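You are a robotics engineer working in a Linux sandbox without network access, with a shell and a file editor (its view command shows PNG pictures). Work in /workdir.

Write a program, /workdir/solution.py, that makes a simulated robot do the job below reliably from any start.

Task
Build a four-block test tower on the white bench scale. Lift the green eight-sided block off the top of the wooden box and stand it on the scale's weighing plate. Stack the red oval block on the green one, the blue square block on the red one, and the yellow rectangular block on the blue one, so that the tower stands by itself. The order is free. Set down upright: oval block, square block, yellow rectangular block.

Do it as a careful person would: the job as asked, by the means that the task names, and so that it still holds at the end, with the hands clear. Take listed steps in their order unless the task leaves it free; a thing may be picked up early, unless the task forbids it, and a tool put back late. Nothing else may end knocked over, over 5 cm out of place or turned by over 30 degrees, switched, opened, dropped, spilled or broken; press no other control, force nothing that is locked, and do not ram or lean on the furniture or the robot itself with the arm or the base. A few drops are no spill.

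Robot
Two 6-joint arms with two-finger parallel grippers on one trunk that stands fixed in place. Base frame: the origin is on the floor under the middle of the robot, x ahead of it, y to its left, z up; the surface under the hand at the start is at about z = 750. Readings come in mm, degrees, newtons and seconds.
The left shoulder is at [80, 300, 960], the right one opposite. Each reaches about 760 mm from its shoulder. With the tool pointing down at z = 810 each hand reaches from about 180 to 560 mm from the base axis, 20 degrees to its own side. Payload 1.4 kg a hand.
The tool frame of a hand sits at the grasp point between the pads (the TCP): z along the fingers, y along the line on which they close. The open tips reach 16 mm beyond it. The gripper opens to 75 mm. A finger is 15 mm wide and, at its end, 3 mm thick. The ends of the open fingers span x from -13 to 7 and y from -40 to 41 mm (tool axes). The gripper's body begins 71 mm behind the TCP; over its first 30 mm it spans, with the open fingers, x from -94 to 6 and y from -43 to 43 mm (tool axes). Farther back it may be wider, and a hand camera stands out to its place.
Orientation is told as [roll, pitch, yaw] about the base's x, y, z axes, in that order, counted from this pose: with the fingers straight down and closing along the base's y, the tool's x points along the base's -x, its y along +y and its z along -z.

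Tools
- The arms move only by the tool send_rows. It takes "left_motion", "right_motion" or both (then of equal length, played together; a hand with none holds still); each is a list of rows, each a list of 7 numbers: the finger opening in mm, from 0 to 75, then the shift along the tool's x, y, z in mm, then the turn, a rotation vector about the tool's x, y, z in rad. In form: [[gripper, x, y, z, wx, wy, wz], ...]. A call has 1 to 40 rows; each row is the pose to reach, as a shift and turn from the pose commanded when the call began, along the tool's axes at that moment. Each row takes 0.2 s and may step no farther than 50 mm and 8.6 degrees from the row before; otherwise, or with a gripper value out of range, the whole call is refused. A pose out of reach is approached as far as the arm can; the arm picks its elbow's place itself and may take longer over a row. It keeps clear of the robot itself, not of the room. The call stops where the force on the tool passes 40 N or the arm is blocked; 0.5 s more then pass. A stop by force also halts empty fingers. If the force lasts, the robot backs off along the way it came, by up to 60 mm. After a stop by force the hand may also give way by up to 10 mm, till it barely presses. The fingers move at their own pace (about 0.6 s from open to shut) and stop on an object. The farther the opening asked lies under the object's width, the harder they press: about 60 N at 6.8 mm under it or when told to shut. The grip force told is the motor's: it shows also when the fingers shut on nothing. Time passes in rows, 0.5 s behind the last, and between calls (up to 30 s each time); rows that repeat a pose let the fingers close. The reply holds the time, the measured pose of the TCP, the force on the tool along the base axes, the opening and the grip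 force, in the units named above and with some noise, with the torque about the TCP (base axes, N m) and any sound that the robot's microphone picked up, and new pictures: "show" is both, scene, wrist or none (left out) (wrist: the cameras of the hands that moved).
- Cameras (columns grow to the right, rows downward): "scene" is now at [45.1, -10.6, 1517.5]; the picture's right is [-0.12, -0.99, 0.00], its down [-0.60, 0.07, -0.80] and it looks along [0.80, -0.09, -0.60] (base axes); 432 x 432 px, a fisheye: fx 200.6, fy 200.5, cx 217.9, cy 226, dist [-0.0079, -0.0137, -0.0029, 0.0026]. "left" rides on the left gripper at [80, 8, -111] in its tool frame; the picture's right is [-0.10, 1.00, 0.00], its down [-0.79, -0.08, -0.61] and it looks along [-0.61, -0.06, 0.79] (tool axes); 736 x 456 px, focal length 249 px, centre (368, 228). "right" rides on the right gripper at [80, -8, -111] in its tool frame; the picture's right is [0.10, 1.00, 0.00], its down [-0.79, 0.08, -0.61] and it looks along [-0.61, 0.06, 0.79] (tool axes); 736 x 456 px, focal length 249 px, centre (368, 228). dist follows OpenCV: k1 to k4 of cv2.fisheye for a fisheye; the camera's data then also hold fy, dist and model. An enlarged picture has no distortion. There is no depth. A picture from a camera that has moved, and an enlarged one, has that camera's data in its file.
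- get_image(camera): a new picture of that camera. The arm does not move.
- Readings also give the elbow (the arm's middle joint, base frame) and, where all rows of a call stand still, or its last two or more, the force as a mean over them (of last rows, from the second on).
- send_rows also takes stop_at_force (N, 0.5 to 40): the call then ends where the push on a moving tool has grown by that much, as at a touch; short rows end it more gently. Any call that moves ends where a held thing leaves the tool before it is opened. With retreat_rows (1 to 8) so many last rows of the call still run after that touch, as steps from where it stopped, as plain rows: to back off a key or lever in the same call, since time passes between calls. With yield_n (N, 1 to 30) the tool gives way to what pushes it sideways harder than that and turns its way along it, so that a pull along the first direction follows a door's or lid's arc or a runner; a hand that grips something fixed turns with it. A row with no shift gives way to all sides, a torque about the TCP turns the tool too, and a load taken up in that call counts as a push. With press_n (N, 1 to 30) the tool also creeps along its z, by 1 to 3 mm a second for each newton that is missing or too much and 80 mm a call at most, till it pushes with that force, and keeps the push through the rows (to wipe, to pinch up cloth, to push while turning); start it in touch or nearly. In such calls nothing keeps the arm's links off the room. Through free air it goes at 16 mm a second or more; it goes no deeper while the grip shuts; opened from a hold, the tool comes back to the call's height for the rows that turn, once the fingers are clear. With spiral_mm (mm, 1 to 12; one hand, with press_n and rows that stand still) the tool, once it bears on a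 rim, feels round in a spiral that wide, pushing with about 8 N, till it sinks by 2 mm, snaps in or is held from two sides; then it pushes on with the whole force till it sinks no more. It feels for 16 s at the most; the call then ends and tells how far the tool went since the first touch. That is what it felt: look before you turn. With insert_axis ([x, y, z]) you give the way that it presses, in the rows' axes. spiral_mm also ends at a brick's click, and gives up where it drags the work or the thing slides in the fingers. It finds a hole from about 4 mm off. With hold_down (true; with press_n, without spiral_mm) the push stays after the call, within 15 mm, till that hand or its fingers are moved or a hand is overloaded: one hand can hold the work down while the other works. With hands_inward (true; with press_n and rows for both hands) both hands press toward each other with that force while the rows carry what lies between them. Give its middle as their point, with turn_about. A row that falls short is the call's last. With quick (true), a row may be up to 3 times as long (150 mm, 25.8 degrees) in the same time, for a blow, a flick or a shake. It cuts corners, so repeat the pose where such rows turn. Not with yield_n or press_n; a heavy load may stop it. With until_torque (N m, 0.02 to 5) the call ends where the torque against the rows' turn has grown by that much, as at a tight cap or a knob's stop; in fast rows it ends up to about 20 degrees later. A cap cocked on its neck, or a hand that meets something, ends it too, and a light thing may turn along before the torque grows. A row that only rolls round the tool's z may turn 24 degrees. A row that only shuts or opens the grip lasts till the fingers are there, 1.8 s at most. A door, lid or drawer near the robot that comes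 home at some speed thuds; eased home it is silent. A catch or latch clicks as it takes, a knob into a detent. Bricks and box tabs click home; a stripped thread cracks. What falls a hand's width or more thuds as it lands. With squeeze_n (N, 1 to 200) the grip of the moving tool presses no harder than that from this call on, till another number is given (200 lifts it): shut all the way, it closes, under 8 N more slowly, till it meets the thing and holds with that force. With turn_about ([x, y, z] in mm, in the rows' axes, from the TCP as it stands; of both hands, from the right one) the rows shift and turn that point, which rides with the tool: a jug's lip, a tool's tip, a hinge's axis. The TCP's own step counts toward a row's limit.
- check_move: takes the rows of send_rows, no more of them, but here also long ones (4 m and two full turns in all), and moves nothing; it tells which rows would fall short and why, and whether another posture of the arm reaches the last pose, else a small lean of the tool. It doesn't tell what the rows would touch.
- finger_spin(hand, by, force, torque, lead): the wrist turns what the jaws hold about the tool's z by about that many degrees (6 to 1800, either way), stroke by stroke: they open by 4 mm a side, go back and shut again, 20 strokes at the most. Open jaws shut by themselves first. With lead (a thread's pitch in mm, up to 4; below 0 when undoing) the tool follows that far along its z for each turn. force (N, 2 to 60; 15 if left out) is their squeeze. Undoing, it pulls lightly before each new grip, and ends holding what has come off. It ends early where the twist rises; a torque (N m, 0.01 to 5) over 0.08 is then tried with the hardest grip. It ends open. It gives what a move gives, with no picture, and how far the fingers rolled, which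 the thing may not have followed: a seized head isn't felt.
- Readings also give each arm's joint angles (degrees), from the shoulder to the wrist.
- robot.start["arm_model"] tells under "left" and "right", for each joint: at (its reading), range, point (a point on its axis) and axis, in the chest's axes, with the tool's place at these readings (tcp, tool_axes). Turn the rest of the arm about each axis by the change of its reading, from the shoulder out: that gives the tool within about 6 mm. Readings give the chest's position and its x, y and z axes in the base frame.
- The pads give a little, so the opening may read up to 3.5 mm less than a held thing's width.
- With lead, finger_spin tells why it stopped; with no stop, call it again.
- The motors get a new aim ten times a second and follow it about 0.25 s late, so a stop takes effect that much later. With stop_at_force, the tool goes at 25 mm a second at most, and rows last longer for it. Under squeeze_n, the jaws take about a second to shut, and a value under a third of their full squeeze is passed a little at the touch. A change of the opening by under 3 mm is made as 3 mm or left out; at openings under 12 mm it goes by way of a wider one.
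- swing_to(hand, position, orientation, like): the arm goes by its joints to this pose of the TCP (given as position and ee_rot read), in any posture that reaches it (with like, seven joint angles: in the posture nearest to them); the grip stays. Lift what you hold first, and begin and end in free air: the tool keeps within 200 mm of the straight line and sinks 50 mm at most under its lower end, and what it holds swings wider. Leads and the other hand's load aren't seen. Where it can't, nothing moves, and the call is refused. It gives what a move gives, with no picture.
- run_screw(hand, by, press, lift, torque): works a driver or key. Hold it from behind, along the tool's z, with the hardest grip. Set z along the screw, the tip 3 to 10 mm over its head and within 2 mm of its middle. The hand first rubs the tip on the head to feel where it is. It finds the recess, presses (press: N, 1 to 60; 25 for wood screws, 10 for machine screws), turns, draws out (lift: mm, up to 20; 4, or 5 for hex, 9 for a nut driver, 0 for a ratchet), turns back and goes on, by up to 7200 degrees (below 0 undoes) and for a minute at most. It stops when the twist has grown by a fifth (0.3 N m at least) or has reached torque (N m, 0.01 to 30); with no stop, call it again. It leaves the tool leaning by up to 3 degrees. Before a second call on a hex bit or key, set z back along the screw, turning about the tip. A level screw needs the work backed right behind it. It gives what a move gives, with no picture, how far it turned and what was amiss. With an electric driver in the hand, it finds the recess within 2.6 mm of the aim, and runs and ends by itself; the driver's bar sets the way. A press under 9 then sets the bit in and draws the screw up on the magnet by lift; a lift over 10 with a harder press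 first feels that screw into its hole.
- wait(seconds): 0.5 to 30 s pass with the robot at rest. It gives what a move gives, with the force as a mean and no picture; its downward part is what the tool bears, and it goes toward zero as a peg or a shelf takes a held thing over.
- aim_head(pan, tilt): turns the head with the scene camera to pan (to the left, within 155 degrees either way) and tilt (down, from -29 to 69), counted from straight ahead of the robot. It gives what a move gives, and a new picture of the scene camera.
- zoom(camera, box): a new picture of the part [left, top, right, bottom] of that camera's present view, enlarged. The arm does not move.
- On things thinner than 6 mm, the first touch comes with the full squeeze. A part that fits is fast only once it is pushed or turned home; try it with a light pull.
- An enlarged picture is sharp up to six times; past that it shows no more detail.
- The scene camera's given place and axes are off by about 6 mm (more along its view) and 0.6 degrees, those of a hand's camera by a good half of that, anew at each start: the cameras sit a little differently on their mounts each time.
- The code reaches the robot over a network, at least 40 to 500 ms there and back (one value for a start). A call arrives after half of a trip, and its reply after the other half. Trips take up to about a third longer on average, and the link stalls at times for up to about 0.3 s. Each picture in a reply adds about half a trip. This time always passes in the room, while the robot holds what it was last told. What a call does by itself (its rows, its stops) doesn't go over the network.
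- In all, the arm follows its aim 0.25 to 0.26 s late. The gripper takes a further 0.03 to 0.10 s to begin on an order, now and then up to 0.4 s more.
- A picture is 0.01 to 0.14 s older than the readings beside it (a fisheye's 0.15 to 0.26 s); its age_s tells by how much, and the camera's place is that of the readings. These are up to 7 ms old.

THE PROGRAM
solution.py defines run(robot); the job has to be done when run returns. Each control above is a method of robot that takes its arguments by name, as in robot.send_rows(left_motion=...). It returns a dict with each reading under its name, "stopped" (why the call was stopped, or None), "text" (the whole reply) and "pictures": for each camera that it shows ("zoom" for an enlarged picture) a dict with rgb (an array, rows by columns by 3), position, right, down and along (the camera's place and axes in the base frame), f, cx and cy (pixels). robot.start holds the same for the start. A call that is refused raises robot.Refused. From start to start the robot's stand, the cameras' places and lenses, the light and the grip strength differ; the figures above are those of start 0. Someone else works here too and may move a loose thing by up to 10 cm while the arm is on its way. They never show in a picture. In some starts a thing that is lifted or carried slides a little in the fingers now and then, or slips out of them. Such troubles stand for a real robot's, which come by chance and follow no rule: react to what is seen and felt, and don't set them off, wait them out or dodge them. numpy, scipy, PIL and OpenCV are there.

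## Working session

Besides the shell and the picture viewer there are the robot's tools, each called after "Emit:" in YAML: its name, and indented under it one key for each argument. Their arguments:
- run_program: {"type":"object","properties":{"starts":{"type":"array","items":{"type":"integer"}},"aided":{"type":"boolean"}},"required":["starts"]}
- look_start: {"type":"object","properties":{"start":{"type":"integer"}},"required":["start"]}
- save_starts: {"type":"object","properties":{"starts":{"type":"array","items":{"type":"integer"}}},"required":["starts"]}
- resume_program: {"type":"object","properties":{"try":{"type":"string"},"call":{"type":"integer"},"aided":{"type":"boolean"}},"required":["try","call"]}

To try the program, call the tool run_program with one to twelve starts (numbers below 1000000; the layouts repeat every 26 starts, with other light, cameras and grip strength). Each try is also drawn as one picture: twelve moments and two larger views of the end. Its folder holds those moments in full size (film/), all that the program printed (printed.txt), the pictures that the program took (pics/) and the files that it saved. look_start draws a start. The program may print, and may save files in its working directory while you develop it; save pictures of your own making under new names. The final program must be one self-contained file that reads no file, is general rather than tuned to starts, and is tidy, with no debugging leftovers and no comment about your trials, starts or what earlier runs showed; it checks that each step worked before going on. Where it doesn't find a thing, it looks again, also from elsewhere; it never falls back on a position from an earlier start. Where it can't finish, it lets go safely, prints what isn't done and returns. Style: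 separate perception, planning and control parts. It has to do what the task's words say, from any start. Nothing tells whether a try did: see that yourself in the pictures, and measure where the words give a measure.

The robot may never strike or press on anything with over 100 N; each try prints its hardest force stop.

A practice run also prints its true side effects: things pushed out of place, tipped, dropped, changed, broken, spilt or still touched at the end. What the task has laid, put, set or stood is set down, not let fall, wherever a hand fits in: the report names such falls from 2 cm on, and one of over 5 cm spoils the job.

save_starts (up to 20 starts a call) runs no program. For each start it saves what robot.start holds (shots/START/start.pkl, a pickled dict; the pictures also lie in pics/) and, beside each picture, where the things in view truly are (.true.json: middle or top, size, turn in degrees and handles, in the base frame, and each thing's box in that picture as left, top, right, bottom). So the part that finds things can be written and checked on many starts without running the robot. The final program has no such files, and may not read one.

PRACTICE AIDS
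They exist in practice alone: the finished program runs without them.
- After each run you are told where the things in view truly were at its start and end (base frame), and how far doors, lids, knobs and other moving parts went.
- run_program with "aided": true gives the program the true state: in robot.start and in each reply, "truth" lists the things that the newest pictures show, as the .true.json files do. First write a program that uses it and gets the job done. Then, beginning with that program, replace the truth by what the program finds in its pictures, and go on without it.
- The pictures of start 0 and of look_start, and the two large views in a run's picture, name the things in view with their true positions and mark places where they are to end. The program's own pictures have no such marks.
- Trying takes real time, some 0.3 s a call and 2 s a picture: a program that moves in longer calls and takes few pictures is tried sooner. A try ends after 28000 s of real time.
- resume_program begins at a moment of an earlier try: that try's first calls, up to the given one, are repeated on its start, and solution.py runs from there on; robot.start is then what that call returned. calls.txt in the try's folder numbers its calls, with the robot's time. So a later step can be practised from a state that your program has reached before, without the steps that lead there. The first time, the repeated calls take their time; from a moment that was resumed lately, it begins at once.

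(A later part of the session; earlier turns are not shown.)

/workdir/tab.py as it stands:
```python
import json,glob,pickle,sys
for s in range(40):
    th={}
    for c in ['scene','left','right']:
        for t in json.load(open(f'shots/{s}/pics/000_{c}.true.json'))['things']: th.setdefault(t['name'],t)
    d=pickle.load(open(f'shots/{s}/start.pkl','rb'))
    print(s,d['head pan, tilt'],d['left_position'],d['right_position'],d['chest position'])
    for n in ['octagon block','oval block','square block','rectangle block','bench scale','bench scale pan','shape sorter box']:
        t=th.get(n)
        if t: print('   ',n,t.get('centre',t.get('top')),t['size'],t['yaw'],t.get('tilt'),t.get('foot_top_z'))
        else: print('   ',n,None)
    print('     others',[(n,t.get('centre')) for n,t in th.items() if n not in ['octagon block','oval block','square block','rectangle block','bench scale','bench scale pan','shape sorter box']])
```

```bash
cd /workdir; python3 tab.py | grep others | sort | uniq -c | cut -c1-900; cat > mont.py <<'E'
import sys,cv2,numpy as np
def mont(files,out,cols,scale=1.0):
    ims=[cv2.imread(f) for f in files]
    ims=[cv2.resize(i,None,fx=scale,fy=scale,interpolation=cv2.INTER_AREA if scale<1 else cv2.INTER_CUBIC) for i in ims]
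    h=max(i.shape[0] for i in ims);w=max(i.shape[1] for i in ims)
    rows=(len(ims)+cols-1)//cols
    M=np.zeros((rows*h,cols*w,3),np.uint8)
    for k,i in enumerate(ims):
        M[(k//cols)*h:(k//cols)*h+i.shape[0],(k%cols)*w:(k%cols)*w+i.shape[1]]=i
    cv2.imwrite(out,M)
if __name__=='__main__':
    mont(sys.argv[4:],sys.argv[1],int(sys.argv[2]),float(sys.argv[3]))
E
python3 mont.py pics/m1.png 4 1 shots/{0,1,2,3,4,5,6,7,8,9,10,11}/pics/000_scene.png;  python3 mont.py pics/m2.png 2 1 shots/{1,2,3}/pics/000_{right,left}.png
```

```text
      9      others [('bench scale tare button', [434.0, -205.0, 769.0]), ('sliding lid', [552.0, 151.0, 829.0]), ('clover block', [530.0, 88.0, 814.0]), ('hexagon block', [525.0, 92.0, 776.0]), ('diamond block', [537.0, 39.0, 819.0]), ('round peg', [485.0, -590.0, 784.0]), ('mobile phone', [677.0, -395.0, 754.0]), ('square peg', [485.0, -640.0, 784.0]), ('sorting tray', [450.0, -650.0, 762.0])]
      5      others [('bench scale tare button', [434.0, -255.0, 769.0]), ('sliding lid', [552.0, 101.0, 829.0]), ('clover block', [530.0, 38.0, 814.0]), ('hexagon block', [525.0, 42.0, 776.0]), ('diamond block', [537.0, -11.0, 819.0]), ('mobile phone', [677.0, -445.0, 754.0]), ('pentagon block', [611.0, 48.0, 779.0]), ('round peg', [485.0, -640.0, 784.0]), ('triangle block', [618.0, 19.0, 779.0])]
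      2      others [('bench scale tare button', [434.0, -255.0, 769.0]), ('sliding lid', [552.0, 101.0, 829.0]), ('clover block', [530.0, 38.0, 814.0]), ('hexagon block', [525.0, 42.0, 776.0]), ('diamond block', [537.0, -11.0, 819.0]), ('mobile phone', [677.0, -445.0, 754.0]), ('round peg', [485.0, -640.0, 784.0]), ('sorting tray', [450.0, -700.0, 762.0]), ('power lead', [814.0, 263.0, 746.0])]
      3      others [('bench scale tare button', [434.0, -255.0, 769.0]), ('sliding lid', [552.0, 101.0, 829.0]), ('clover block', [530.0, 38.0, 814.0]), ('hexagon block', [525.0, 42.0, 776.0]), ('diamond block', [537.0, -11.0, 819.0]), ('mobile phone', [677.0, -445.0, 754.0]), ('round peg', [485.0, -640.0, 784.0]), ('square peg', [485.0, -690.0, 784.0]), ('sorting tray', [450.0, -700.0, 762.0])]
      1      others [('bench scale tare button', [434.0, -255.0, 769.0]), ('sliding lid', [552.0, 101.0, 829.0]), ('clover block', [530.0, 38.0, 814.0]), ('hexagon block', [525.0, 42.0, 776.0]), ('diamond block', [537.0, -11.0, 819.0]), ('mobile phone', [677.0, -445.0, 754.0]), ('round peg', [485.0, -640.0, 784.0]), ('triangle block', [618.0, 19.0, 779.0]), ('sorting tray', [450.0, -700.0, 762.0])]
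      1      others [('bench scale tare button', [434.0, -255.0, 769.0]), ('sliding lid', [552.0, 101.0, 829.0]), ('clover block', [530.0, 38.0, 814.0]), ('hexagon block', [525.0, 42.0, 776.0]), ('trapezoid block', [598.0, 90.0, 779.0]), ('network plug', [672.0, 397.0, 776.0]), ('diamond block', [537.0, -11.0, 819.0]), ('mobile phone', [677.0, -445.0, 754.0]), ('pentagon block', [611.0, 48.0, 779.0])]
      1      others [('bench scale tare button', [434.0, -305.0, 769.0]), ('diamond block', [537.0, -61.0, 819.0]), ('network plug', [672.0, 347.0, 776.0]), ('sliding lid', [552.0, 51.0, 829.0]), ('round power plug', [668.0, 371.0, 771.0]), ('clover block', [530.0, -12.0, 814.0]), ('star block', [581.0, -47.0, 779.0]), ('hexagon block', [525.0, -8.0, 776.0]), ('trapezoid block', [598.0, 40.0, 779.0])]
      1      others [('bench scale tare button', [434.0, -305.0, 769.0]), ('diamond block', [537.0, -61.0, 819.0]), ('network plug', [672.0, 347.0, 776.0]), ('sliding lid', [552.0, 51.0, 829.0]), ('round power plug', [668.0, 371.0, 771.0]), ('clover block', [530.0, -12.0, 814.0]), ('star block', [581.0, -47.0, 779.0]), ('hexagon block', [525.0, -8.0, 776.0]), ('triangle block', [618.0, -31.0, 779.0])]
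      1      others [('bench scale tare button', [434.0, -305.0, 769.0]), ('diamond block', [537.0, -61.0, 819.0]), ('sliding lid', [552.0, 51.0, 829.0]), ('clover block', [530.0, -12.0, 814.0]), ('star block', [581.0, -47.0, 779.0]), ('hexagon block', [525.0, -8.0, 776.0]), ('trapezoid block', [598.0, 40.0, 779.0]), ('triangle block', [618.0, -31.0, 779.0]), ('mobile phone', [677.0, -495.0, 754.0])]
      1      others [('bench scale tare button', [434.0, -305.0, 769.0]), ('diamond block', [537.0, -61.0, 819.0]), ('sliding lid', [552.0, 51.0, 829.0]), ('network plug', [672.0, 347.0, 776.0]), ('parallelogram block', [535.0, -49.0, 779.0]), ('round power plug', [668.0, 371.0, 771.0]), ('clover block', [530.0, -12.0, 814.0]), ('star block', [581.0, -47.0, 779.0]), ('hexagon block', [525.0, -8.0, 776.0])]
      1      others [('bench scale tare button', [434.0, -305.0, 769.0]), ('diamond block', [537.0, -61.0, 819.0]), ('sliding lid', [552.0, 51.0, 829.0]), ('network plug', [672.0, 347.0, 776.0]), ('round power plug', [668.0, 371.0, 771.0]), ('clover block', [530.0, -12.0, 814.0]), ('star block', [581.0, -47.0, 779.0]), ('hexagon block', [525.0, -8.0, 776.0]), ('trapezoid block', [598.0, 40.0, 779.0])]
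      5      others [('bench scale tare button', [434.0, -305.0, 769.0]), ('diamond block', [537.0, -61.0, 819.0]), ('sliding lid', [552.0, 51.0, 829.0]), ('network plug', [672.0, 347.0, 776.0]), ('round power plug', [668.0, 371.0, 771.0]), ('clover block', [530.0, -12.0, 814.0]), ('star block', [581.0, -47.0, 779.0]), ('hexagon block', [525.0, -8.0, 776.0]), ('triangle block', [618.0, -31.0, 779.0])]
      4      others [('bench scale tare button', [484.0, -205.0, 769.0]), ('sliding lid', [602.0, 151.0, 829.0]), ('clover block', [580.0, 88.0, 814.0]), ('diamond block', [587.0, 39.0, 819.0]), ('round peg', [535.0, -590.0, 784.0]), ('mobile phone', [727.0, -395.0, 754.0]), ('square peg', [535.0, -640.0, 784.0]), ('sorting tray', [500.0, -650.0, 762.0]), ('hexagonal peg', [535.0, -690.0, 784.0])]
      1      others [('bench scale tare button', [484.0, -205.0, 769.0]), ('sliding lid', [602.0, 151.0, 829.0]), ('clover block', [580.0, 88.0, 814.0]), ('trapezoid block', [648.0, 140.0, 779.0]), ('diamond block', [587.0, 39.0, 819.0]), ('round peg', [535.0, -590.0, 784.0]), ('mobile phone', [727.0, -395.0, 754.0]), ('square peg', [535.0, -640.0, 784.0]), ('sorting tray', [500.0, -650.0, 762.0])]
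      4      others [('sliding lid', [602.0, 151.0, 829.0]), ('clover block', [580.0, 88.0, 814.0]), ('hexagon block', [575.0, 92.0, 776.0]), ('diamond block', [587.0, 39.0, 819.0]), ('round peg', [535.0, -590.0, 784.0]), ('mobile phone', [727.0, -395.0, 754.0]), ('square peg', [535.0, -640.0, 784.0]), ('sorting tray', [500.0, -650.0, 762.0]), ('hexagonal peg', [535.0, -690.0, 784.0])]
```

View /workdir/pics/m1.png

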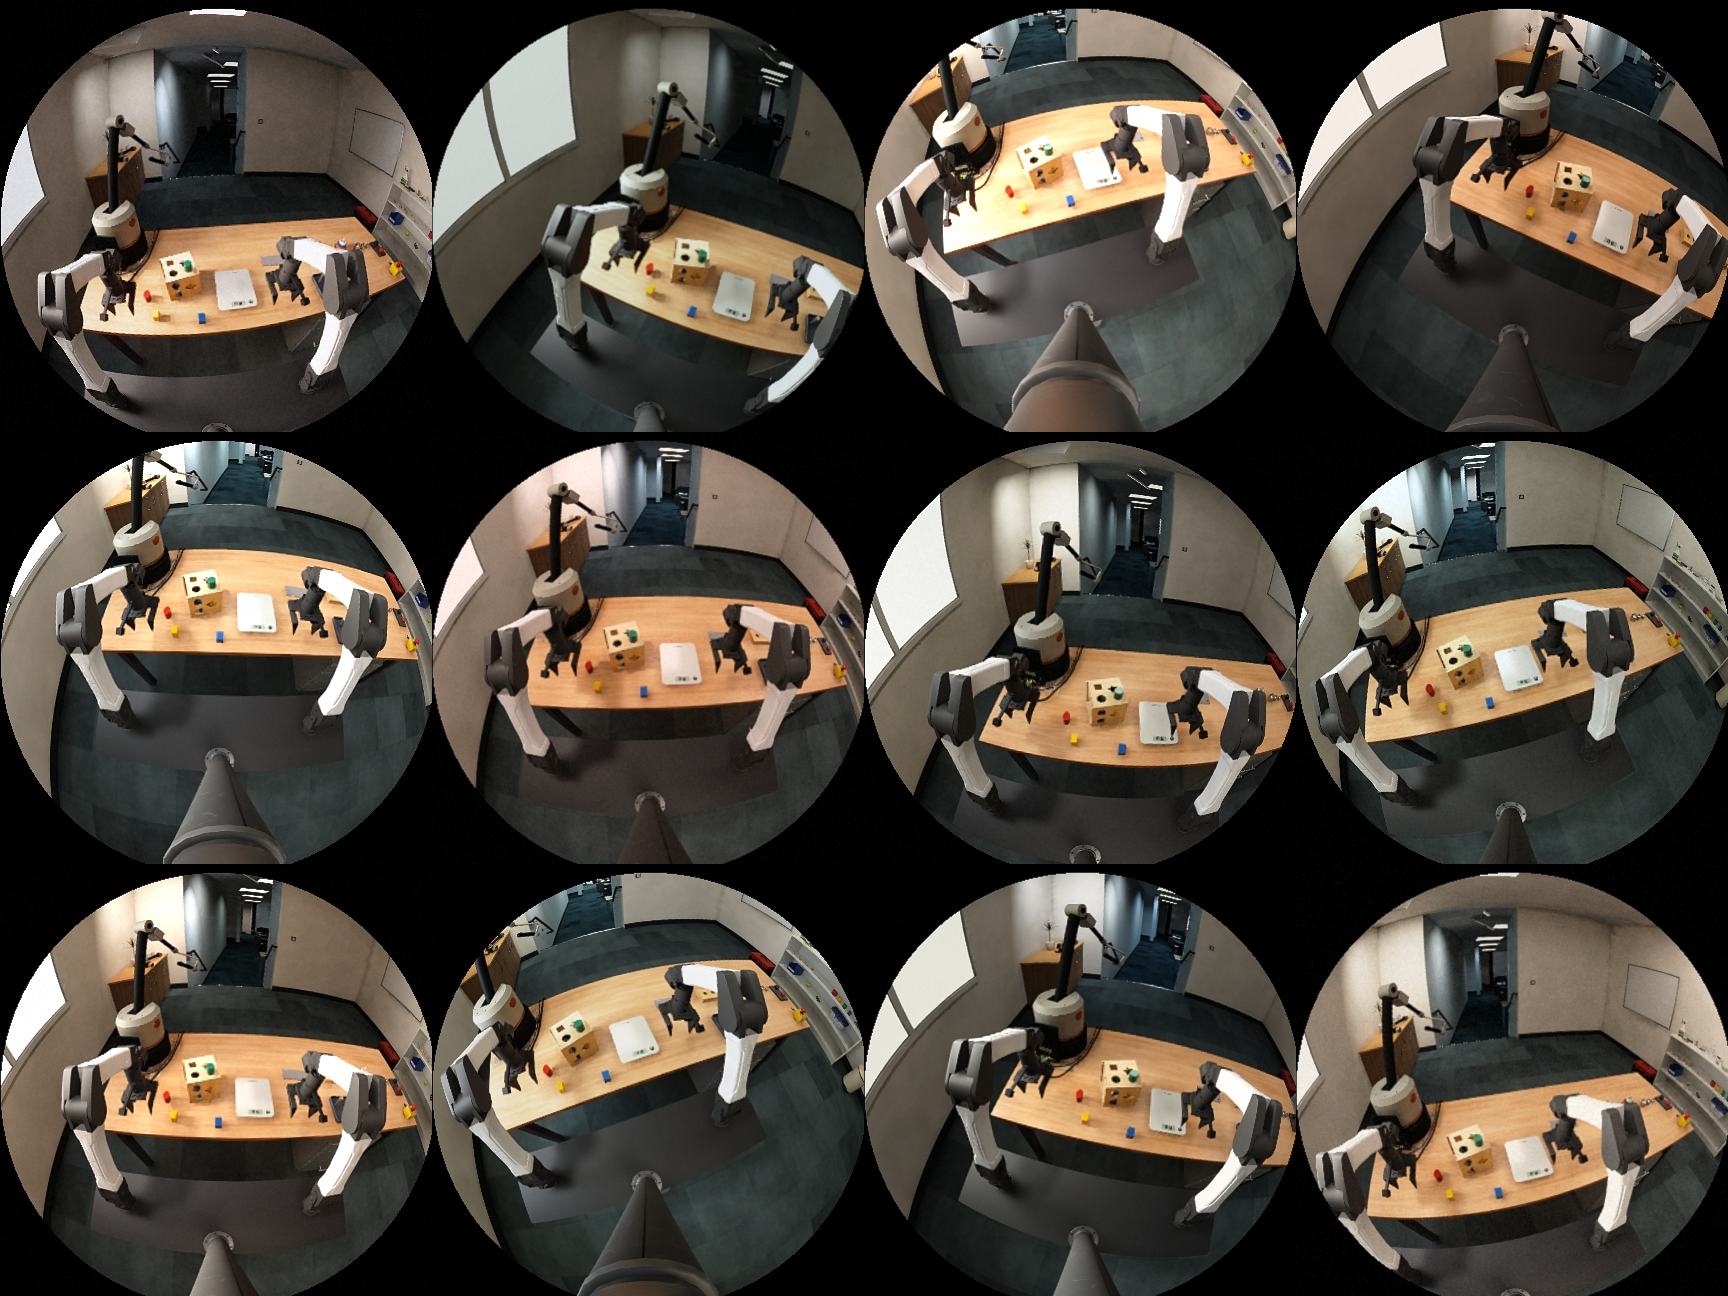

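View /workdir/pics/m2.png

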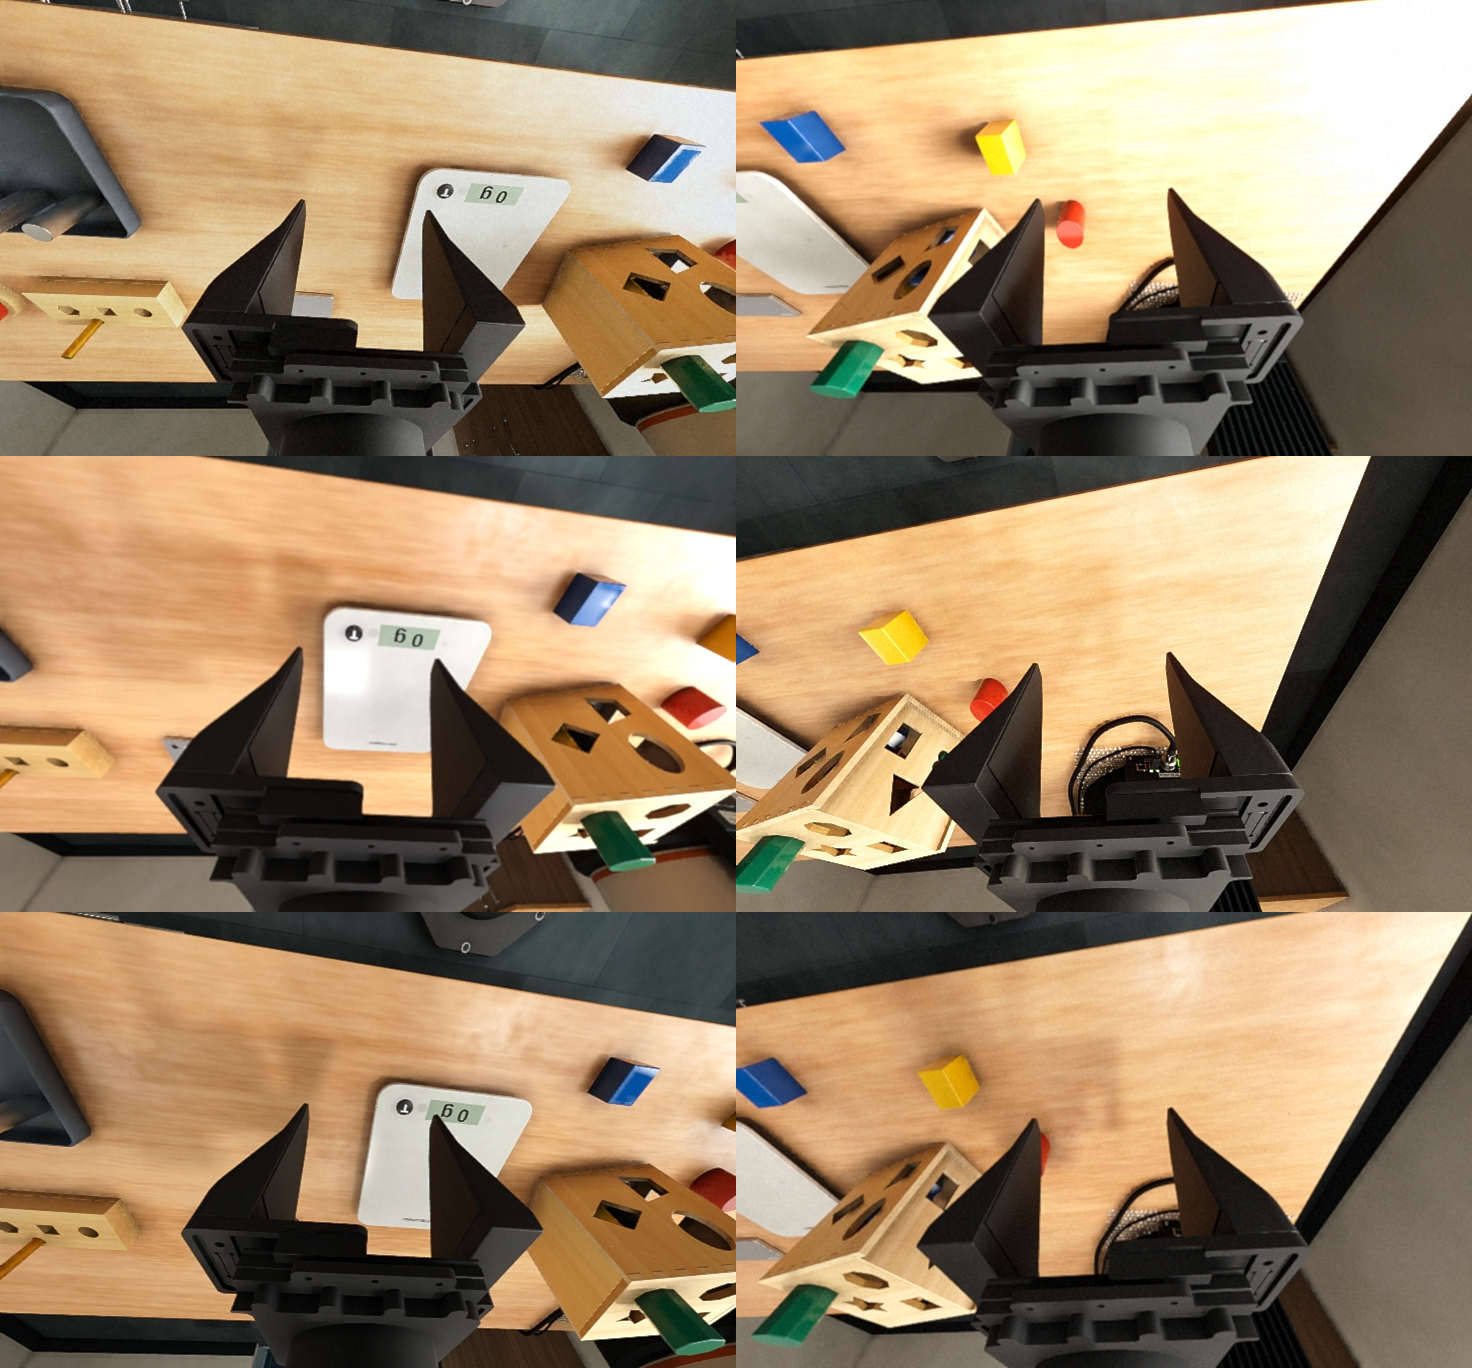

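```bash
cd /workdir; cat > kin.py <<'E'
import numpy as np, time, pickle
from scipy.spatial.transform import Rotation as Rot
R0=np.diag([-1.,1.,-1.])
def rot(v): return Rot.from_rotvec(v).as_matrix()
def rvec(R): return Rot.from_matrix(R).as_rotvec()
def from_rpy(a): return Rot.from_euler('xyz',a,degrees=True).as_matrix()@R0
def to_rpy(R): return Rot.from_matrix(R@R0.T).as_euler('xyz',degrees=True)
def lean(psi,tilt): return from_rpy([0,-tilt,psi])
class Arm:
    def __init__(s,robot,side,log):
        s.robot=robot;s.side=side;s.log=log
        st=robot.start
        s.p=np.array(st[side+'_position'],float);s.R=from_rpy(st[side+'_ee_rot']);s.g=75.;s.last=st
    def swing(s,p,R):
        r=s.robot.swing_to(hand=s.side,position=[float(x) for x in p],orientation=[float(x) for x in to_rpy(R)])
        s.p=np.array(p,float);s.R=R;s.note('swing',r);return r
    def note(s,tag,r):
        s.last=r
        mp=np.array(r[s.side+'_position']);mR=from_rpy(r[s.side+'_ee_rot'])
        print(tag,s.side,'t',r['clock'],'cmd',s.p.round(1),'err',(mp-s.p).round(1),'rerr',np.degrees(rvec(mR@s.R.T)).round(1),'F',r[s.side+'_ft_force'],'g',r[s.side+'_grip_width'],r[s.side+'_gripper_force'],'q',r[s.side+'_joint angles'],r['stopped'])
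        s.log.append((tag,s.side,s.p.copy(),s.R.copy(),r))
    def move(s,p,R=None,g=None,step=25,turn=6,hold=0,tag='move',**kw):
        R=s.R if R is None else R; g=s.g if g is None else g
        d=s.R.T@(np.array(p,float)-s.p);w=rvec(s.R.T@R)
        n=int(max(1,np.ceil(np.linalg.norm(d)/step),np.ceil(np.degrees(np.linalg.norm(w))/turn)))
        rows=[[float(g)]+[float(x) for x in np.r_[d,w]*(k+1)/n] for k in range(n)]
        rows+=[rows[-1]]*hold
        r=s.robot.send_rows(**{s.side+'_motion':rows},**kw)
        s.p=np.array(p,float);s.R=R;s.g=g;s.note(tag,r);return r
E
cat kin.py > solution.py; cat >> solution.py <<'E'
def run(robot):
    log=[]
    L=Arm(robot,'left',log);R=Arm(robot,'right',log)
    print(robot.start.keys())
    r=robot.aim_head(pan=0,tilt=58);print(r['text']);log.append(('head',None,None,None,r))
    r=robot.zoom(camera='scene',box=[140,150,300,270]);print(r['text']);log.append(('zoom',None,None,None,r))
    print({k:(v.shape if hasattr(v,'shape') and v.ndim>1 else v) for k,v in r['pictures']['zoom'].items()})
    r=R.move([400,-300,1000]);print(r['text'])
    r=L.move([400,300,1000])
    r=R.move([420,-80,900],lean(0,0),show='wrist')
    r=L.move([420,130,950],lean(-90,45),show='wrist')
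    r=robot.zoom(camera='left',box=[200,50,540,400]);log.append(('zoom',None,None,None,r))
    r=R.move([420,-150,900],lean(0,45),show='both')
    r=robot.get_image(camera='left');log.append(('img',None,None,None,r))
    print(robot.check_move(right_motion=[[75,0,0,400,0,0,0]]))
    L.move([400,300,1000],lean(0,0))
    R.move([520,-180,880],lean(15,30),show='wrist')
    for d in [[0,0,-2]]*5+[[0,0,2]]*5+[[2,0,0]]*5+[[-2,0,0]]*5+[[0,2,0]]*5+[[0,-2,0]]*5:
        R.move(R.p+d)
    r=robot.wait(seconds=3);R.note('wait',r)
    pickle.dump(log,open('log.pkl','wb'))
E
```

```text
(no output)
```

Emit:
run_program:
  starts: [1]
  aided: true

```text
start 1: the program ran to its end; ended at 64 s after 43 calls; force stops 0; side effects: none; picture: runs/003_start1/film.png
truly, at the start (base frame, mm): octagon block middle [544.0, 47.0, 913.0], turned -90.0 degrees; bench scale pan top [538.0, -150.0, 768.0], turned -90.0 degrees; oval block middle [500.0, 250.0, 770.0], turned -90.0 degrees; square block middle [380.0, 10.0, 764.0], turned -90.0 degrees; rectangle block middle [400.0, 200.0, 770.0], turned -90.0 degrees; bench scale tare button middle [434.0, -205.0, 769.0], slid to -0.0 (shut 0.0, open 2.0); sliding lid middle [552.0, 151.0, 829.0], slid to -0.0 (shut 0.0, open 120.0); bench scale middle [520.0, -150.0, 759.0], turned -90.0 degrees; clover block middle [530.0, 88.0, 814.0], turned -4.0 degrees; hexagon block middle [525.0, 92.0, 776.0], turned -70.0 degrees; shape sorter box middle [568.0, 92.0, 821.0], turned -74.0 degrees; diamond block middle [537.0, 39.0, 819.0], turned -40.0 degrees; round peg middle [485.0, -590.0, 784.0], turned -90.0 degrees; mobile phone middle [677.0, -395.0, 754.0], turned -94.0 degrees; square peg middle [485.0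, -640.0, 784.0], turned -90.0 degrees; sorting tray middle [450.0, -650.0, 762.0], turned -90.0 degrees
truly, at the end (base frame, mm): octagon block middle [544.0, 47.0, 913.0], turned -90.0 degrees; bench scale pan top [538.0, -150.0, 768.0], turned -90.0 degrees; oval block middle [500.0, 250.0, 770.0], turned -90.0 degrees; square block middle [380.0, 10.0, 764.0], turned -90.0 degrees; rectangle block middle [400.0, 200.0, 770.0], turned -90.0 degrees; bench scale middle [520.0, -150.0, 759.0], turned -90.0 degrees; bench scale tare button middle [434.0, -205.0, 769.0], slid to -0.0 (shut 0.0, open 2.0); diamond block middle [537.0, 39.0, 819.0], turned -40.0 degrees; shape sorter box middle [568.0, 92.0, 821.0], turned -74.0 degrees; sliding lid middle [552.0, 151.0, 829.0], slid to -0.0 (shut 0.0, open 120.0); clover block middle [530.0, 88.0, 814.0], turned -4.0 degrees; triangle block middle [618.0, 69.0, 779.0], turned -40.0 degrees; mobile phone middle [677.0, -395.0, 754.0], turned -94.0 degrees; round peg middle [485.0, -590.0, 784.0], turned -90.0 degrees
truly, parts that move: bench scale tare button slides from 0 (shut) to 2 (open) mm: -0 at the start, -0 to -0 on the way, -0 at the end; sliding lid slides from 0 (shut) to 120 (open) mm: -0 at the start, -0 to -0 on the way, -0 at the end
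 0.1 q [14.6, 31.9, 0.0, 88.7, 29.0, 90.3, -0.2] None
move right t 44.8 cmd [ 526. -180.  880.] err [3.4 1.3 2.3] rerr [-0.2 -0.6 -0.4] F [3.4, 1.6, 0.9] g 75.0 0.1 q [14.6, 31.8, 0.0, 88.7, 29.0, 90.3, -0.2] None
move right t 45.9 cmd [ 524. -180.  880.] err [ 0.4  0.2 -2.8] rerr [-0.4  0.3 -0.4] F [4.3, 1.1, -0.9] g 75.0 0.1 q [14.7, 31.8, 0.0, 89.6, 29.0, 90.3, -0.2] None
move right t 47.0 cmd [ 522. -180.  880.] err [ 0.5  0.4 -4.5] rerr [-0.5  0.6 -0.3] F [4.2, 0.7, 0.1] g 75.0 0.0 q [14.7, 31.7, 0.0, 90.0, 28.9, 90.3, -0.1] None
move right t 48.1 cmd [ 520. -180.  880.] err [-0.1 -0.5 -4.5] rerr [-0.6  0.8 -0.3] F [5.2, 2.0, -0.4] g 75.0 0.0 q [14.7, 31.3, 0.0, 90.7, 28.9, 90.3, -0.2] None
move right t 49.3 cmd [ 520. -178.  880.] err [-0.3 -1.9 -4.8] rerr [-0.6  0.8 -0.3] F [3.7, 0.5, -0.4] g 75.0 0.0 q [14.8, 31.3, 0.0, 90.7, 28.9, 90.3, -0.1] None
move right t 50.4 cmd [ 520. -176.  880.] err [-0.5 -2.9 -4.6] rerr [-0.6  0.8 -0.2] F [3.4, 0.7, -0.2] g 75.0 0.0 q [14.9, 31.3, 0.0, 90.7, 28.9, 90.4, -0.1] None
move right t 51.5 cmd [ 520. -174.  880.] err [-1.2 -2.  -4.6] rerr [-0.5  0.8 -0. ] F [2.3, 0.8, 0.1] g 75.0 0.0 q [15.2, 31.3, 0.0, 90.7, 28.9, 90.4, 0.1] None
move right t 52.7 cmd [ 520. -172.  880.] err [-1.8 -2.1 -4.4] rerr [-0.4  0.8  0. ] F [0.2, -0.4, -0.7] g 75.0 0.1 q [15.5, 31.3, 0.0, 90.7, 28.9, 90.4, 0.3] None
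move right t 53.8 cmd [ 520. -170.  880.] err [-2.3 -1.9 -4.5] rerr [-0.3  0.8  0.1] F [1.0, -0.1, -0.5] g 75.0 0.0 q [15.7, 31.3, 0.0, 90.7, 28.9, 90.4, 0.5] None
move right t 55.0 cmd [ 520. -172.  880.] err [-2.1 -0.5 -4.5] rerr [-0.3  0.8 -0. ] F [-1.4, -1.3, -1.4] g 75.0 0.1 q [15.6, 31.3, 0.0, 90.7, 28.9, 90.4, 0.5] None
move right t 56.1 cmd [ 520. -174.  880.] err [-1.8  0.5 -4.2] rerr [-0.3  0.8 -0. ] F [2.5, 1.2, 0.3] g 75.0 0.0 q [15.5, 31.3, 0.0, 90.7, 28.9, 90.4, 0.5] None
move right t 57.3 cmd [ 520. -176.  880.] err [-1.5  1.4 -4.1] rerr [-0.3  0.8 -0.1] F [3.0, 0.9, -1.1] g 75.0 0.1 q [15.4, 31.2, 0.0, 90.7, 28.9, 90.3, 0.4] None
move right t 58.4 cmd [ 520. -178.  880.] err [-1.1  1.2 -4.2] rerr [-0.4  0.7 -0.3] F [3.1, 1.5, -1.1] g 75.0 0.1 q [15.1, 31.2, 0.0, 90.7, 28.9, 90.3, 0.3] None
move right t 59.5 cmd [ 520. -180.  880.] err [-0.7  1.8 -4.3] rerr [-0.4  0.7 -0.3] F [5.3, 1.9, 0.3] g 75.0 0.1 q [15.0, 31.2, 0.0, 90.7, 28.9, 90.3, 0.1] None
wait right t 63.5 cmd [ 520. -180.  880.] err [-0.8  1.6 -4.3] rerr [-0.5  0.7 -0.3] F [5.0, 2.4, 0.6] g 75.0 0.0 q [15.0, 31.2, 0.0, 90.8, 28.9, 90.3, 0.1] None
```

```bash
cd /workdir; ls -R runs/003_start1 | head -60; cut -c1-330 runs/003_start1/printed.txt | head -110; cat runs/003_start1/calls.txt | cut -c1-200 | head -20
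```

```text
runs/003_start1:
calls.txt
film
film.png
log.pkl
pics
printed.txt
solution.py

runs/003_start1/film:
00_0s.png
01_2s.png
02_9s.png
03_17s.png
04_23s.png
05_29s.png
06_34s.png
07_40s.png
08_46s.png
09_57s.png
10_63s.png
11_64s.png

runs/003_start1/pics:
000_left.json
000_left.png
000_right.json
000_right.png
000_scene.json
000_scene.png
001_scene.json
001_scene.png
002_zoom.json
002_zoom.png
005_right.json
005_right.png
007_left.json
007_left.png
008_zoom.json
008_zoom.png
010_right.json
010_right.png
010_scene.json
010_scene.png
011_left.json
011_left.png
015_right.json
015_right.png
dict_keys(['stopped', 'text', 'clock', 'left_position', 'left_ee_rot', 'left_ft_force', 'left_ft_torque', 'left_grip_width', 'left_gripper_force', 'left_joint angles', 'left_elbow', 'right_position', 'right_ee_rot', 'right_ft_force', 'right_ft_torque', 'right_grip_width', 'right_gripper_force', 'right_joint angles', 'right_elbow
clock: 1.6
left_position: [393.8, 299.7, 889.8]
left_ee_rot: [0.4, 0.8, -0.6]
left_ft_force: [0.4, 0.7, -0.3]
left_ft_torque: [0.01, -0.02, 0.0]
left_grip_width: 75.0
left_gripper_force: 0.0
left_joint angles: [0.3, 26.5, 0.0, 92.6, 61.7, 90.4, -0.3]
left_elbow: [198.0, 299.0, 1195.8]
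right_position: [396.9, -297.3, 884.1]
right_ee_rot: [0.5, 0.1, 0.5]
right_ft_force: [0.7, 0.6, 0.6]
right_ft_torque: [0.03, 0.0, -0.01]
right_grip_width: 75.0
right_gripper_force: 0.0
right_joint angles: [0.3, 26.9, 0.0, 93.3, 59.9, 89.5, -0.3]
right_elbow: [198.9, -299.0, 1196.2]
chest position: [-0.1, 0.1, 960.1]
chest axes: [[1.0, 0.0, 0.0], [0.0, 1.0, 0.0], [0.0, 0.0, 1.0]]
head pan, tilt: [0.1, 58.0]
2.41 times; it has an f, cx and cy of its own
{'position': array([2.600e+01, 1.000e-01, 1.487e+03]), 'right': array([ 0.0014, -1.    ,  0.    ]), 'down': array([-0.8479, -0.0012, -0.5301]), 'along': array([ 5.301e-01,  8.000e-04, -8.479e-01]), 'f': 483.6, 'cx': 209.5, 'cy': 261.5, 'age_s': 0.219, 'rgb': (432, 432, 3)}
move right t 4.4 cmd [ 400. -300. 1000.] err [-2.3  1.8 -1. ] rerr [-0.   0.1 -0. ] F [-4.5, 0.4, -3.9] g 75.0 0.0 q [0.1, 25.5, 0.0, 68.9, 85.8, 89.5, -0.4] None
clock: 4.4
left_position: [393.9, 299.7, 889.8]
left_ee_rot: [0.4, 0.8, -0.6]
left_ft_force: [-0.8, -0.3, -0.6]
left_ft_torque: [0.0, 0.04, 0.0]
left_grip_width: 75.0
left_gripper_force: 0.1
left_joint angles: [0.3, 26.5, 0.0, 92.6, 61.7, 90.4, -0.3]
left_elbow: [198.0, 299.0, 1195.8]
right_position: [397.7, -298.2, 999.0]
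right_ee_rot: [0.5, 0.2, 0.5]
right_ft_force: [-4.5, 0.4, -3.9]
right_ft_torque: [-0.01, -0.06, -0.04]
right_grip_width: 75.0
right_gripper_force: 0.0
right_joint angles: [0.1, 25.5, 0.0, 68.9, 85.8, 89.5, -0.4]
right_elbow: [194.0, -299.8, 1197.9]
right joints allow a turn about the tool's z of: [120.0, -120.0]
chest position: [-0.1, 0.1, 960.1]
chest axes: [[1.0, 0.0, 0.0], [0.0, 1.0, 0.0], [0.0, 0.0, 1.0]]
head pan, tilt: [0.1, 58.0]
move left t 6.3 cmd [ 400.  300. 1000.] err [-0.8 -0.2 -0.8] rerr [-0.  -0.1  0. ] F [0.2, -1.0, 0.6] g 75.0 0.0 q [0.3, 26.5, 0.0, 67.6, 86.7, 90.4, -0.3] None
move right t 9.4 cmd [420. -80. 900.] err [-1.7 -1.8  2. ] rerr [ 0.3 -0.1  0.2] F [-10.3, -6.2, -1.4] g 75.0 0.1 q [28.4, 44.4, 0.0, 60.8, 74.6, 89.8, 28.2] None
move left t 13.9 cmd [420. 130. 950.] err [-2.2  2.6  1.9] rerr [0.3 0.2 0.6] F [-1.3, 0.4, 0.7] g 75.0 0.0 q [12.9, 17.8, 0.0, 94.6, 54.7, 46.8, -71.3] None
move right t 17.3 cmd [ 420. -150.  900.] err [ 0.4  0.6 -2.2] rerr [ 0.3  0.5 -0.2] F [5.6, 3.3, -0.1] g 75.0 0.1 q [28.6, 5.0, 0.0, 127.1, 7.1, 109.6, 21.6] None
{'stopped': None, 'text': 'right hand would fall short: row 1 (row 1: the arm is stretched; short by 9.0 mm and 0.0 degrees; no clear posture reaches the last pose from here; it does with the tool turned by [0.0, -30.0, 0.0] degrees about the base axes)', 'right hand would fall short': 'row 1 (row 1: the arm is stretched; short 
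move left t 23.2 cmd [ 400.  300. 1000.] err [-1.7 -2.6  1. ] rerr [-0.1 -0.1 -0.4] F [-9.1, 0.4, -4.5] g 75.0 0.1 q [0.4, 25.4, 0.0, 68.6, 85.9, 89.9, 0.0] None
move right t 25.1 cmd [ 520. -180.  880.] err [-0.9 -0.4  2.3] rerr [-0.2 -0.5 -0.4] F [-9.7, -1.8, -1.2] g 75.0 0.2 q [14.7, 29.7, 0.0, 91.9, 28.0, 90.3, -0.1] None
move right t 26.5 cmd [ 520. -180.  878.] err [-1.2 -0.5  2.3] rerr [-0.3 -0.2 -0.4] F [-4.7, -0.7, -0.6] g 75.0 0.0 q [14.7, 30.0, 0.0, 91.9, 28.0, 90.4, -0.1] None
move right t 27.6 cmd [ 520. -180.  876.] err [-1.  -0.7  3.9] rerr [-0.3 -0.2 -0.4] F [-3.7, -0.1, 1.0] g 75.0 0.0 q [14.7, 30.0, 0.0, 91.9, 27.9, 90.4, -0.1] None
move right t 28.8 cmd [ 520. -180.  874.] err [-0.3 -0.5  4.8] rerr [-0.3 -0.3 -0.4] F [-3.2, -1.3, 1.6] g 75.0 0.1 q [14.7, 30.2, 0.0, 91.9, 27.7, 90.4, -0.1] None
move right t 29.9 cmd [ 520. -180.  872.] err [ 0.7 -0.7  6.4] rerr [-0.2 -0.5 -0.4] F [-2.8, -0.1, 1.9] g 75.0 0.0 q [14.7, 30.3, 0.0, 92.0, 27.4, 90.4, -0.1] None
move right t 31.1 cmd [ 520. -180.  870.] err [ 1.4 -0.1  7.5] rerr [-0.2 -0.7 -0.4] F [-1.3, 0.1, 2.9] g 75.0 0.0 q [14.7, 30.4, 0.0, 92.1, 26.9, 90.4, -0.1] None
move right t 32.2 cmd [ 520. -180.  872.] err [1.3 0.  5.5] rerr [-0.2 -0.7 -0.4] F [0.9, 0.0, 2.9] g 75.0 0.1 q [14.7, 30.4, 0.0, 92.1, 26.9, 90.4, -0.1] None
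move right t 33.3 cmd [ 520. -180.  874.] err [ 1.4 -0.3  3.6] rerr [-0.2 -0.7 -0.4] F [-2.4, 0.0, 0.9] g 75.0 0.0 q [14.7, 30.4, 0.0, 92.1, 26.9, 90.3, -0.1] None
move right t 34.5 cmd [ 520. -180.  876.] err [ 0.9 -0.4  1.4] rerr [-0.2 -0.6 -0.4] F [-4.0, -0.7, -0.3] g 75.0 0.1 q [14.7, 30.4, 0.0, 92.1, 27.0, 90.4, -0.1] None
move right t 35.6 cmd [ 520. -180.  878.] err [-0.3 -0.6 -1.1] rerr [-0.3 -0.2 -0.4] F [-2.6, -0.1, -0.9] g 75.0 0.1 q [14.7, 30.4, 0.0, 92.1, 27.4, 90.4, -0.1] None
move right t 36.8 cmd [ 520. -180.  880.] err [-0.3 -0.4 -1.4] rerr [-0.3 -0.1 -0.4] F [-3.8, -0.6, -0.9] g 75.0 0.0 q [14.7, 30.4, 0.0, 91.6, 28.0, 90.4, -0.1] None
move right t 37.9 cmd [ 522. -180.  880.] err [-1.  -0.1 -0.1] rerr [-0.3 -0.3 -0.4] F [-4.2, -1.6, -0.6] g 75.0 0.1 q [14.7, 30.4, 0.0, 91.3, 28.1, 90.3, -0.1] None
move right t 39.0 cmd [ 524. -180.  880.] err [-0.4  0.   1.4] rerr [-0.2 -0.5 -0.4] F [-4.4, -0.6, -1.1] g 75.0 0.0 q [14.6, 30.7, 0.0, 90.7, 28.2, 90.3, -0.1] None
move right t 40.1 cmd [ 526. -180.  880.] err [0.  0.4 2.4] rerr [-0.2 -0.6 -0.4] F [-8.7, -2.1, -0.4] g 75.0 0.1 q [14.6, 31.1, 0.0, 89.7, 28.7, 90.3, -0.2] None
move right t 41.3 cmd [ 528. -180.  880.] err [-1.5  0.6  2.6] rerr [-0.2 -0.5 -0.4] F [-4.8, -1.8, -1.4] g 75.0 0.1 q [14.6, 31.3, 0.0, 89.4, 28.9, 90.3, -0.2] None
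move right t 42.4 cmd [ 530. -180.  880.] err [-0.5  1.3  2. ] rerr [-0.2 -0.5 -0.4] F [-4.4, -1.6, -0.3] g 75.0 0.0 q [14.6, 31.9, 0.0, 88.6, 29.0, 90.3, -0.2] None
move right t 43.6 cmd [ 528. -180.  880.] err [1.5 1.1 2.2] rerr [-0.2 -0.6 -0.4] F [-2.0, -0.3, -0.6] g 75.0 0.1 q [14.6, 31.9, 0.0, 88.7, 29.0, 90.3, -0.2] None
move right t 44.8 cmd [ 526. -180.  880.] err [3.4 1.3 2.3] rerr [-0.2 -0.6 -0.4] F [3.4, 1.6, 0.9] g 75.0 0.1 q [14.6, 31.8, 0.0, 88.7, 29.0, 90.3, -0.2] None
move right t 45.9 cmd [ 524. -180.  880.] err [ 0.4  0.2 -2.8] rerr [-0.4  0.3 -0.4] F [4.3, 1.1, -0.9] g 75.0 0.1 q [14.7, 31.8, 0.0, 89.6, 29.0, 90.3, -0.2] None
move right t 47.0 cmd [ 522. -180.  880.] err [ 0.5  0.4 -4.5] rerr [-0.5  0.6 -0.3] F [4.2, 0.7, 0.1] g 75.0 0.0 q [14.7, 31.7, 0.0, 90.0, 28.9, 90.3, -0.1] None
move right t 48.1 cmd [ 520. -180.  880.] err [-0.1 -0.5 -4.5] rerr [-0.6  0.8 -0.3] F [5.2, 2.0, -0.4] g 75.0 0.0 q [14.7, 31.3, 0.0, 90.7, 28.9, 90.3, -0.2] None
move right t 49.3 cmd [ 520. -178.  880.] err [-0.3 -1.9 -4.8] rerr [-0.6  0.8 -0.3] F [3.7, 0.5, -0.4] g 75.0 0.0 q [14.8, 31.3, 0.0, 90.7, 28.9, 90.3, -0.1] None
move right t 50.4 cmd [ 520. -176.  880.] err [-0.5 -2.9 -4.6] rerr [-0.6  0.8 -0.2] F [3.4, 0.7, -0.2] g 75.0 0.0 q [14.9, 31.3, 0.0, 90.7, 28.9, 90.4, -0.1] None
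move right t 51.5 cmd [ 520. -174.  880.] err [-1.2 -2.  -4.6] rerr [-0.5  0.8 -0. ] F [2.3, 0.8, 0.1] g 75.0 0.0 q [15.2, 31.3, 0.0, 90.7, 28.9, 90.4, 0.1] None
move right t 52.7 cmd [ 520. -172.  880.] err [-1.8 -2.1 -4.4] rerr [-0.4  0.8  0. ] F [0.2, -0.4, -0.7] g 75.0 0.1 q [15.5, 31.3, 0.0, 90.7, 28.9, 90.4, 0.3] None
move right t 53.8 cmd [ 520. -170.  880.] err [-2.3 -1.9 -4.5] rerr [-0.3  0.8  0.1] F [1.0, -0.1, -0.5] g 75.0 0.0 q [15.7, 31.3, 0.0, 90.7, 28.9, 90.4, 0.5] None
move right t 55.0 cmd [ 520. -172.  880.] err [-2.1 -0.5 -4.5] rerr [-0.3  0.8 -0. ] F [-1.4, -1.3, -1.4] g 75.0 0.1 q [15.6, 31.3, 0.0, 90.7, 28.9, 90.4, 0.5] None
move right t 56.1 cmd [ 520. -174.  880.] err [-1.8  0.5 -4.2] rerr [-0.3  0.8 -0. ] F [2.5, 1.2, 0.3] g 75.0 0.0 q [15.5, 31.3, 0.0, 90.7, 28.9, 90.4, 0.5] None
move right t 57.3 cmd [ 520. -176.  880.] err [-1.5  1.4 -4.1] rerr [-0.3  0.8 -0.1] F [3.0, 0.9, -1.1] g 75.0 0.1 q [15.4, 31.2, 0.0, 90.7, 28.9, 90.3, 0.4] None
move right t 58.4 cmd [ 520. -178.  880.] err [-1.1  1.2 -4.2] rerr [-0.4  0.7 -0.3] F [3.1, 1.5, -1.1] g 75.0 0.1 q [15.1, 31.2, 0.0, 90.7, 28.9, 90.3, 0.3] None
move right t 59.5 cmd [ 520. -180.  880.] err [-0.7  1.8 -4.3] rerr [-0.4  0.7 -0.3] F [5.3, 1.9, 0.3] g 75.0 0.1 q [15.0, 31.2, 0.0, 90.7, 28.9, 90.3, 0.1] None
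wait right t 63.5 cmd [ 520. -180.  880.] err [-0.8  1.6 -4.3] rerr [-0.5  0.7 -0.3] F [5.0, 2.4, 0.6] g 75.0 0.0 q [15.0, 31.2, 0.0, 90.8, 28.9, 90.3, 0.1] None
1 1.6 s aim_head
2 2.3 s zoom
3 4.4 s send_rows
4 6.3 s send_rows
5 9.4 s send_rows
6 13.9 s send_rows
7 14.6 s zoom
8 17.3 s send_rows
9 18.2 s get_image
10 18.9 s check_move
11 23.2 s send_rows
12 25.1 s send_rows
13 26.5 s send_rows
14 27.6 s send_rows
15 28.8 s send_rows
16 29.9 s send_rows
17 31.1 s send_rows
18 32.2 s send_rows
19 33.3 s send_rows
20 34.5 s send_rows
```

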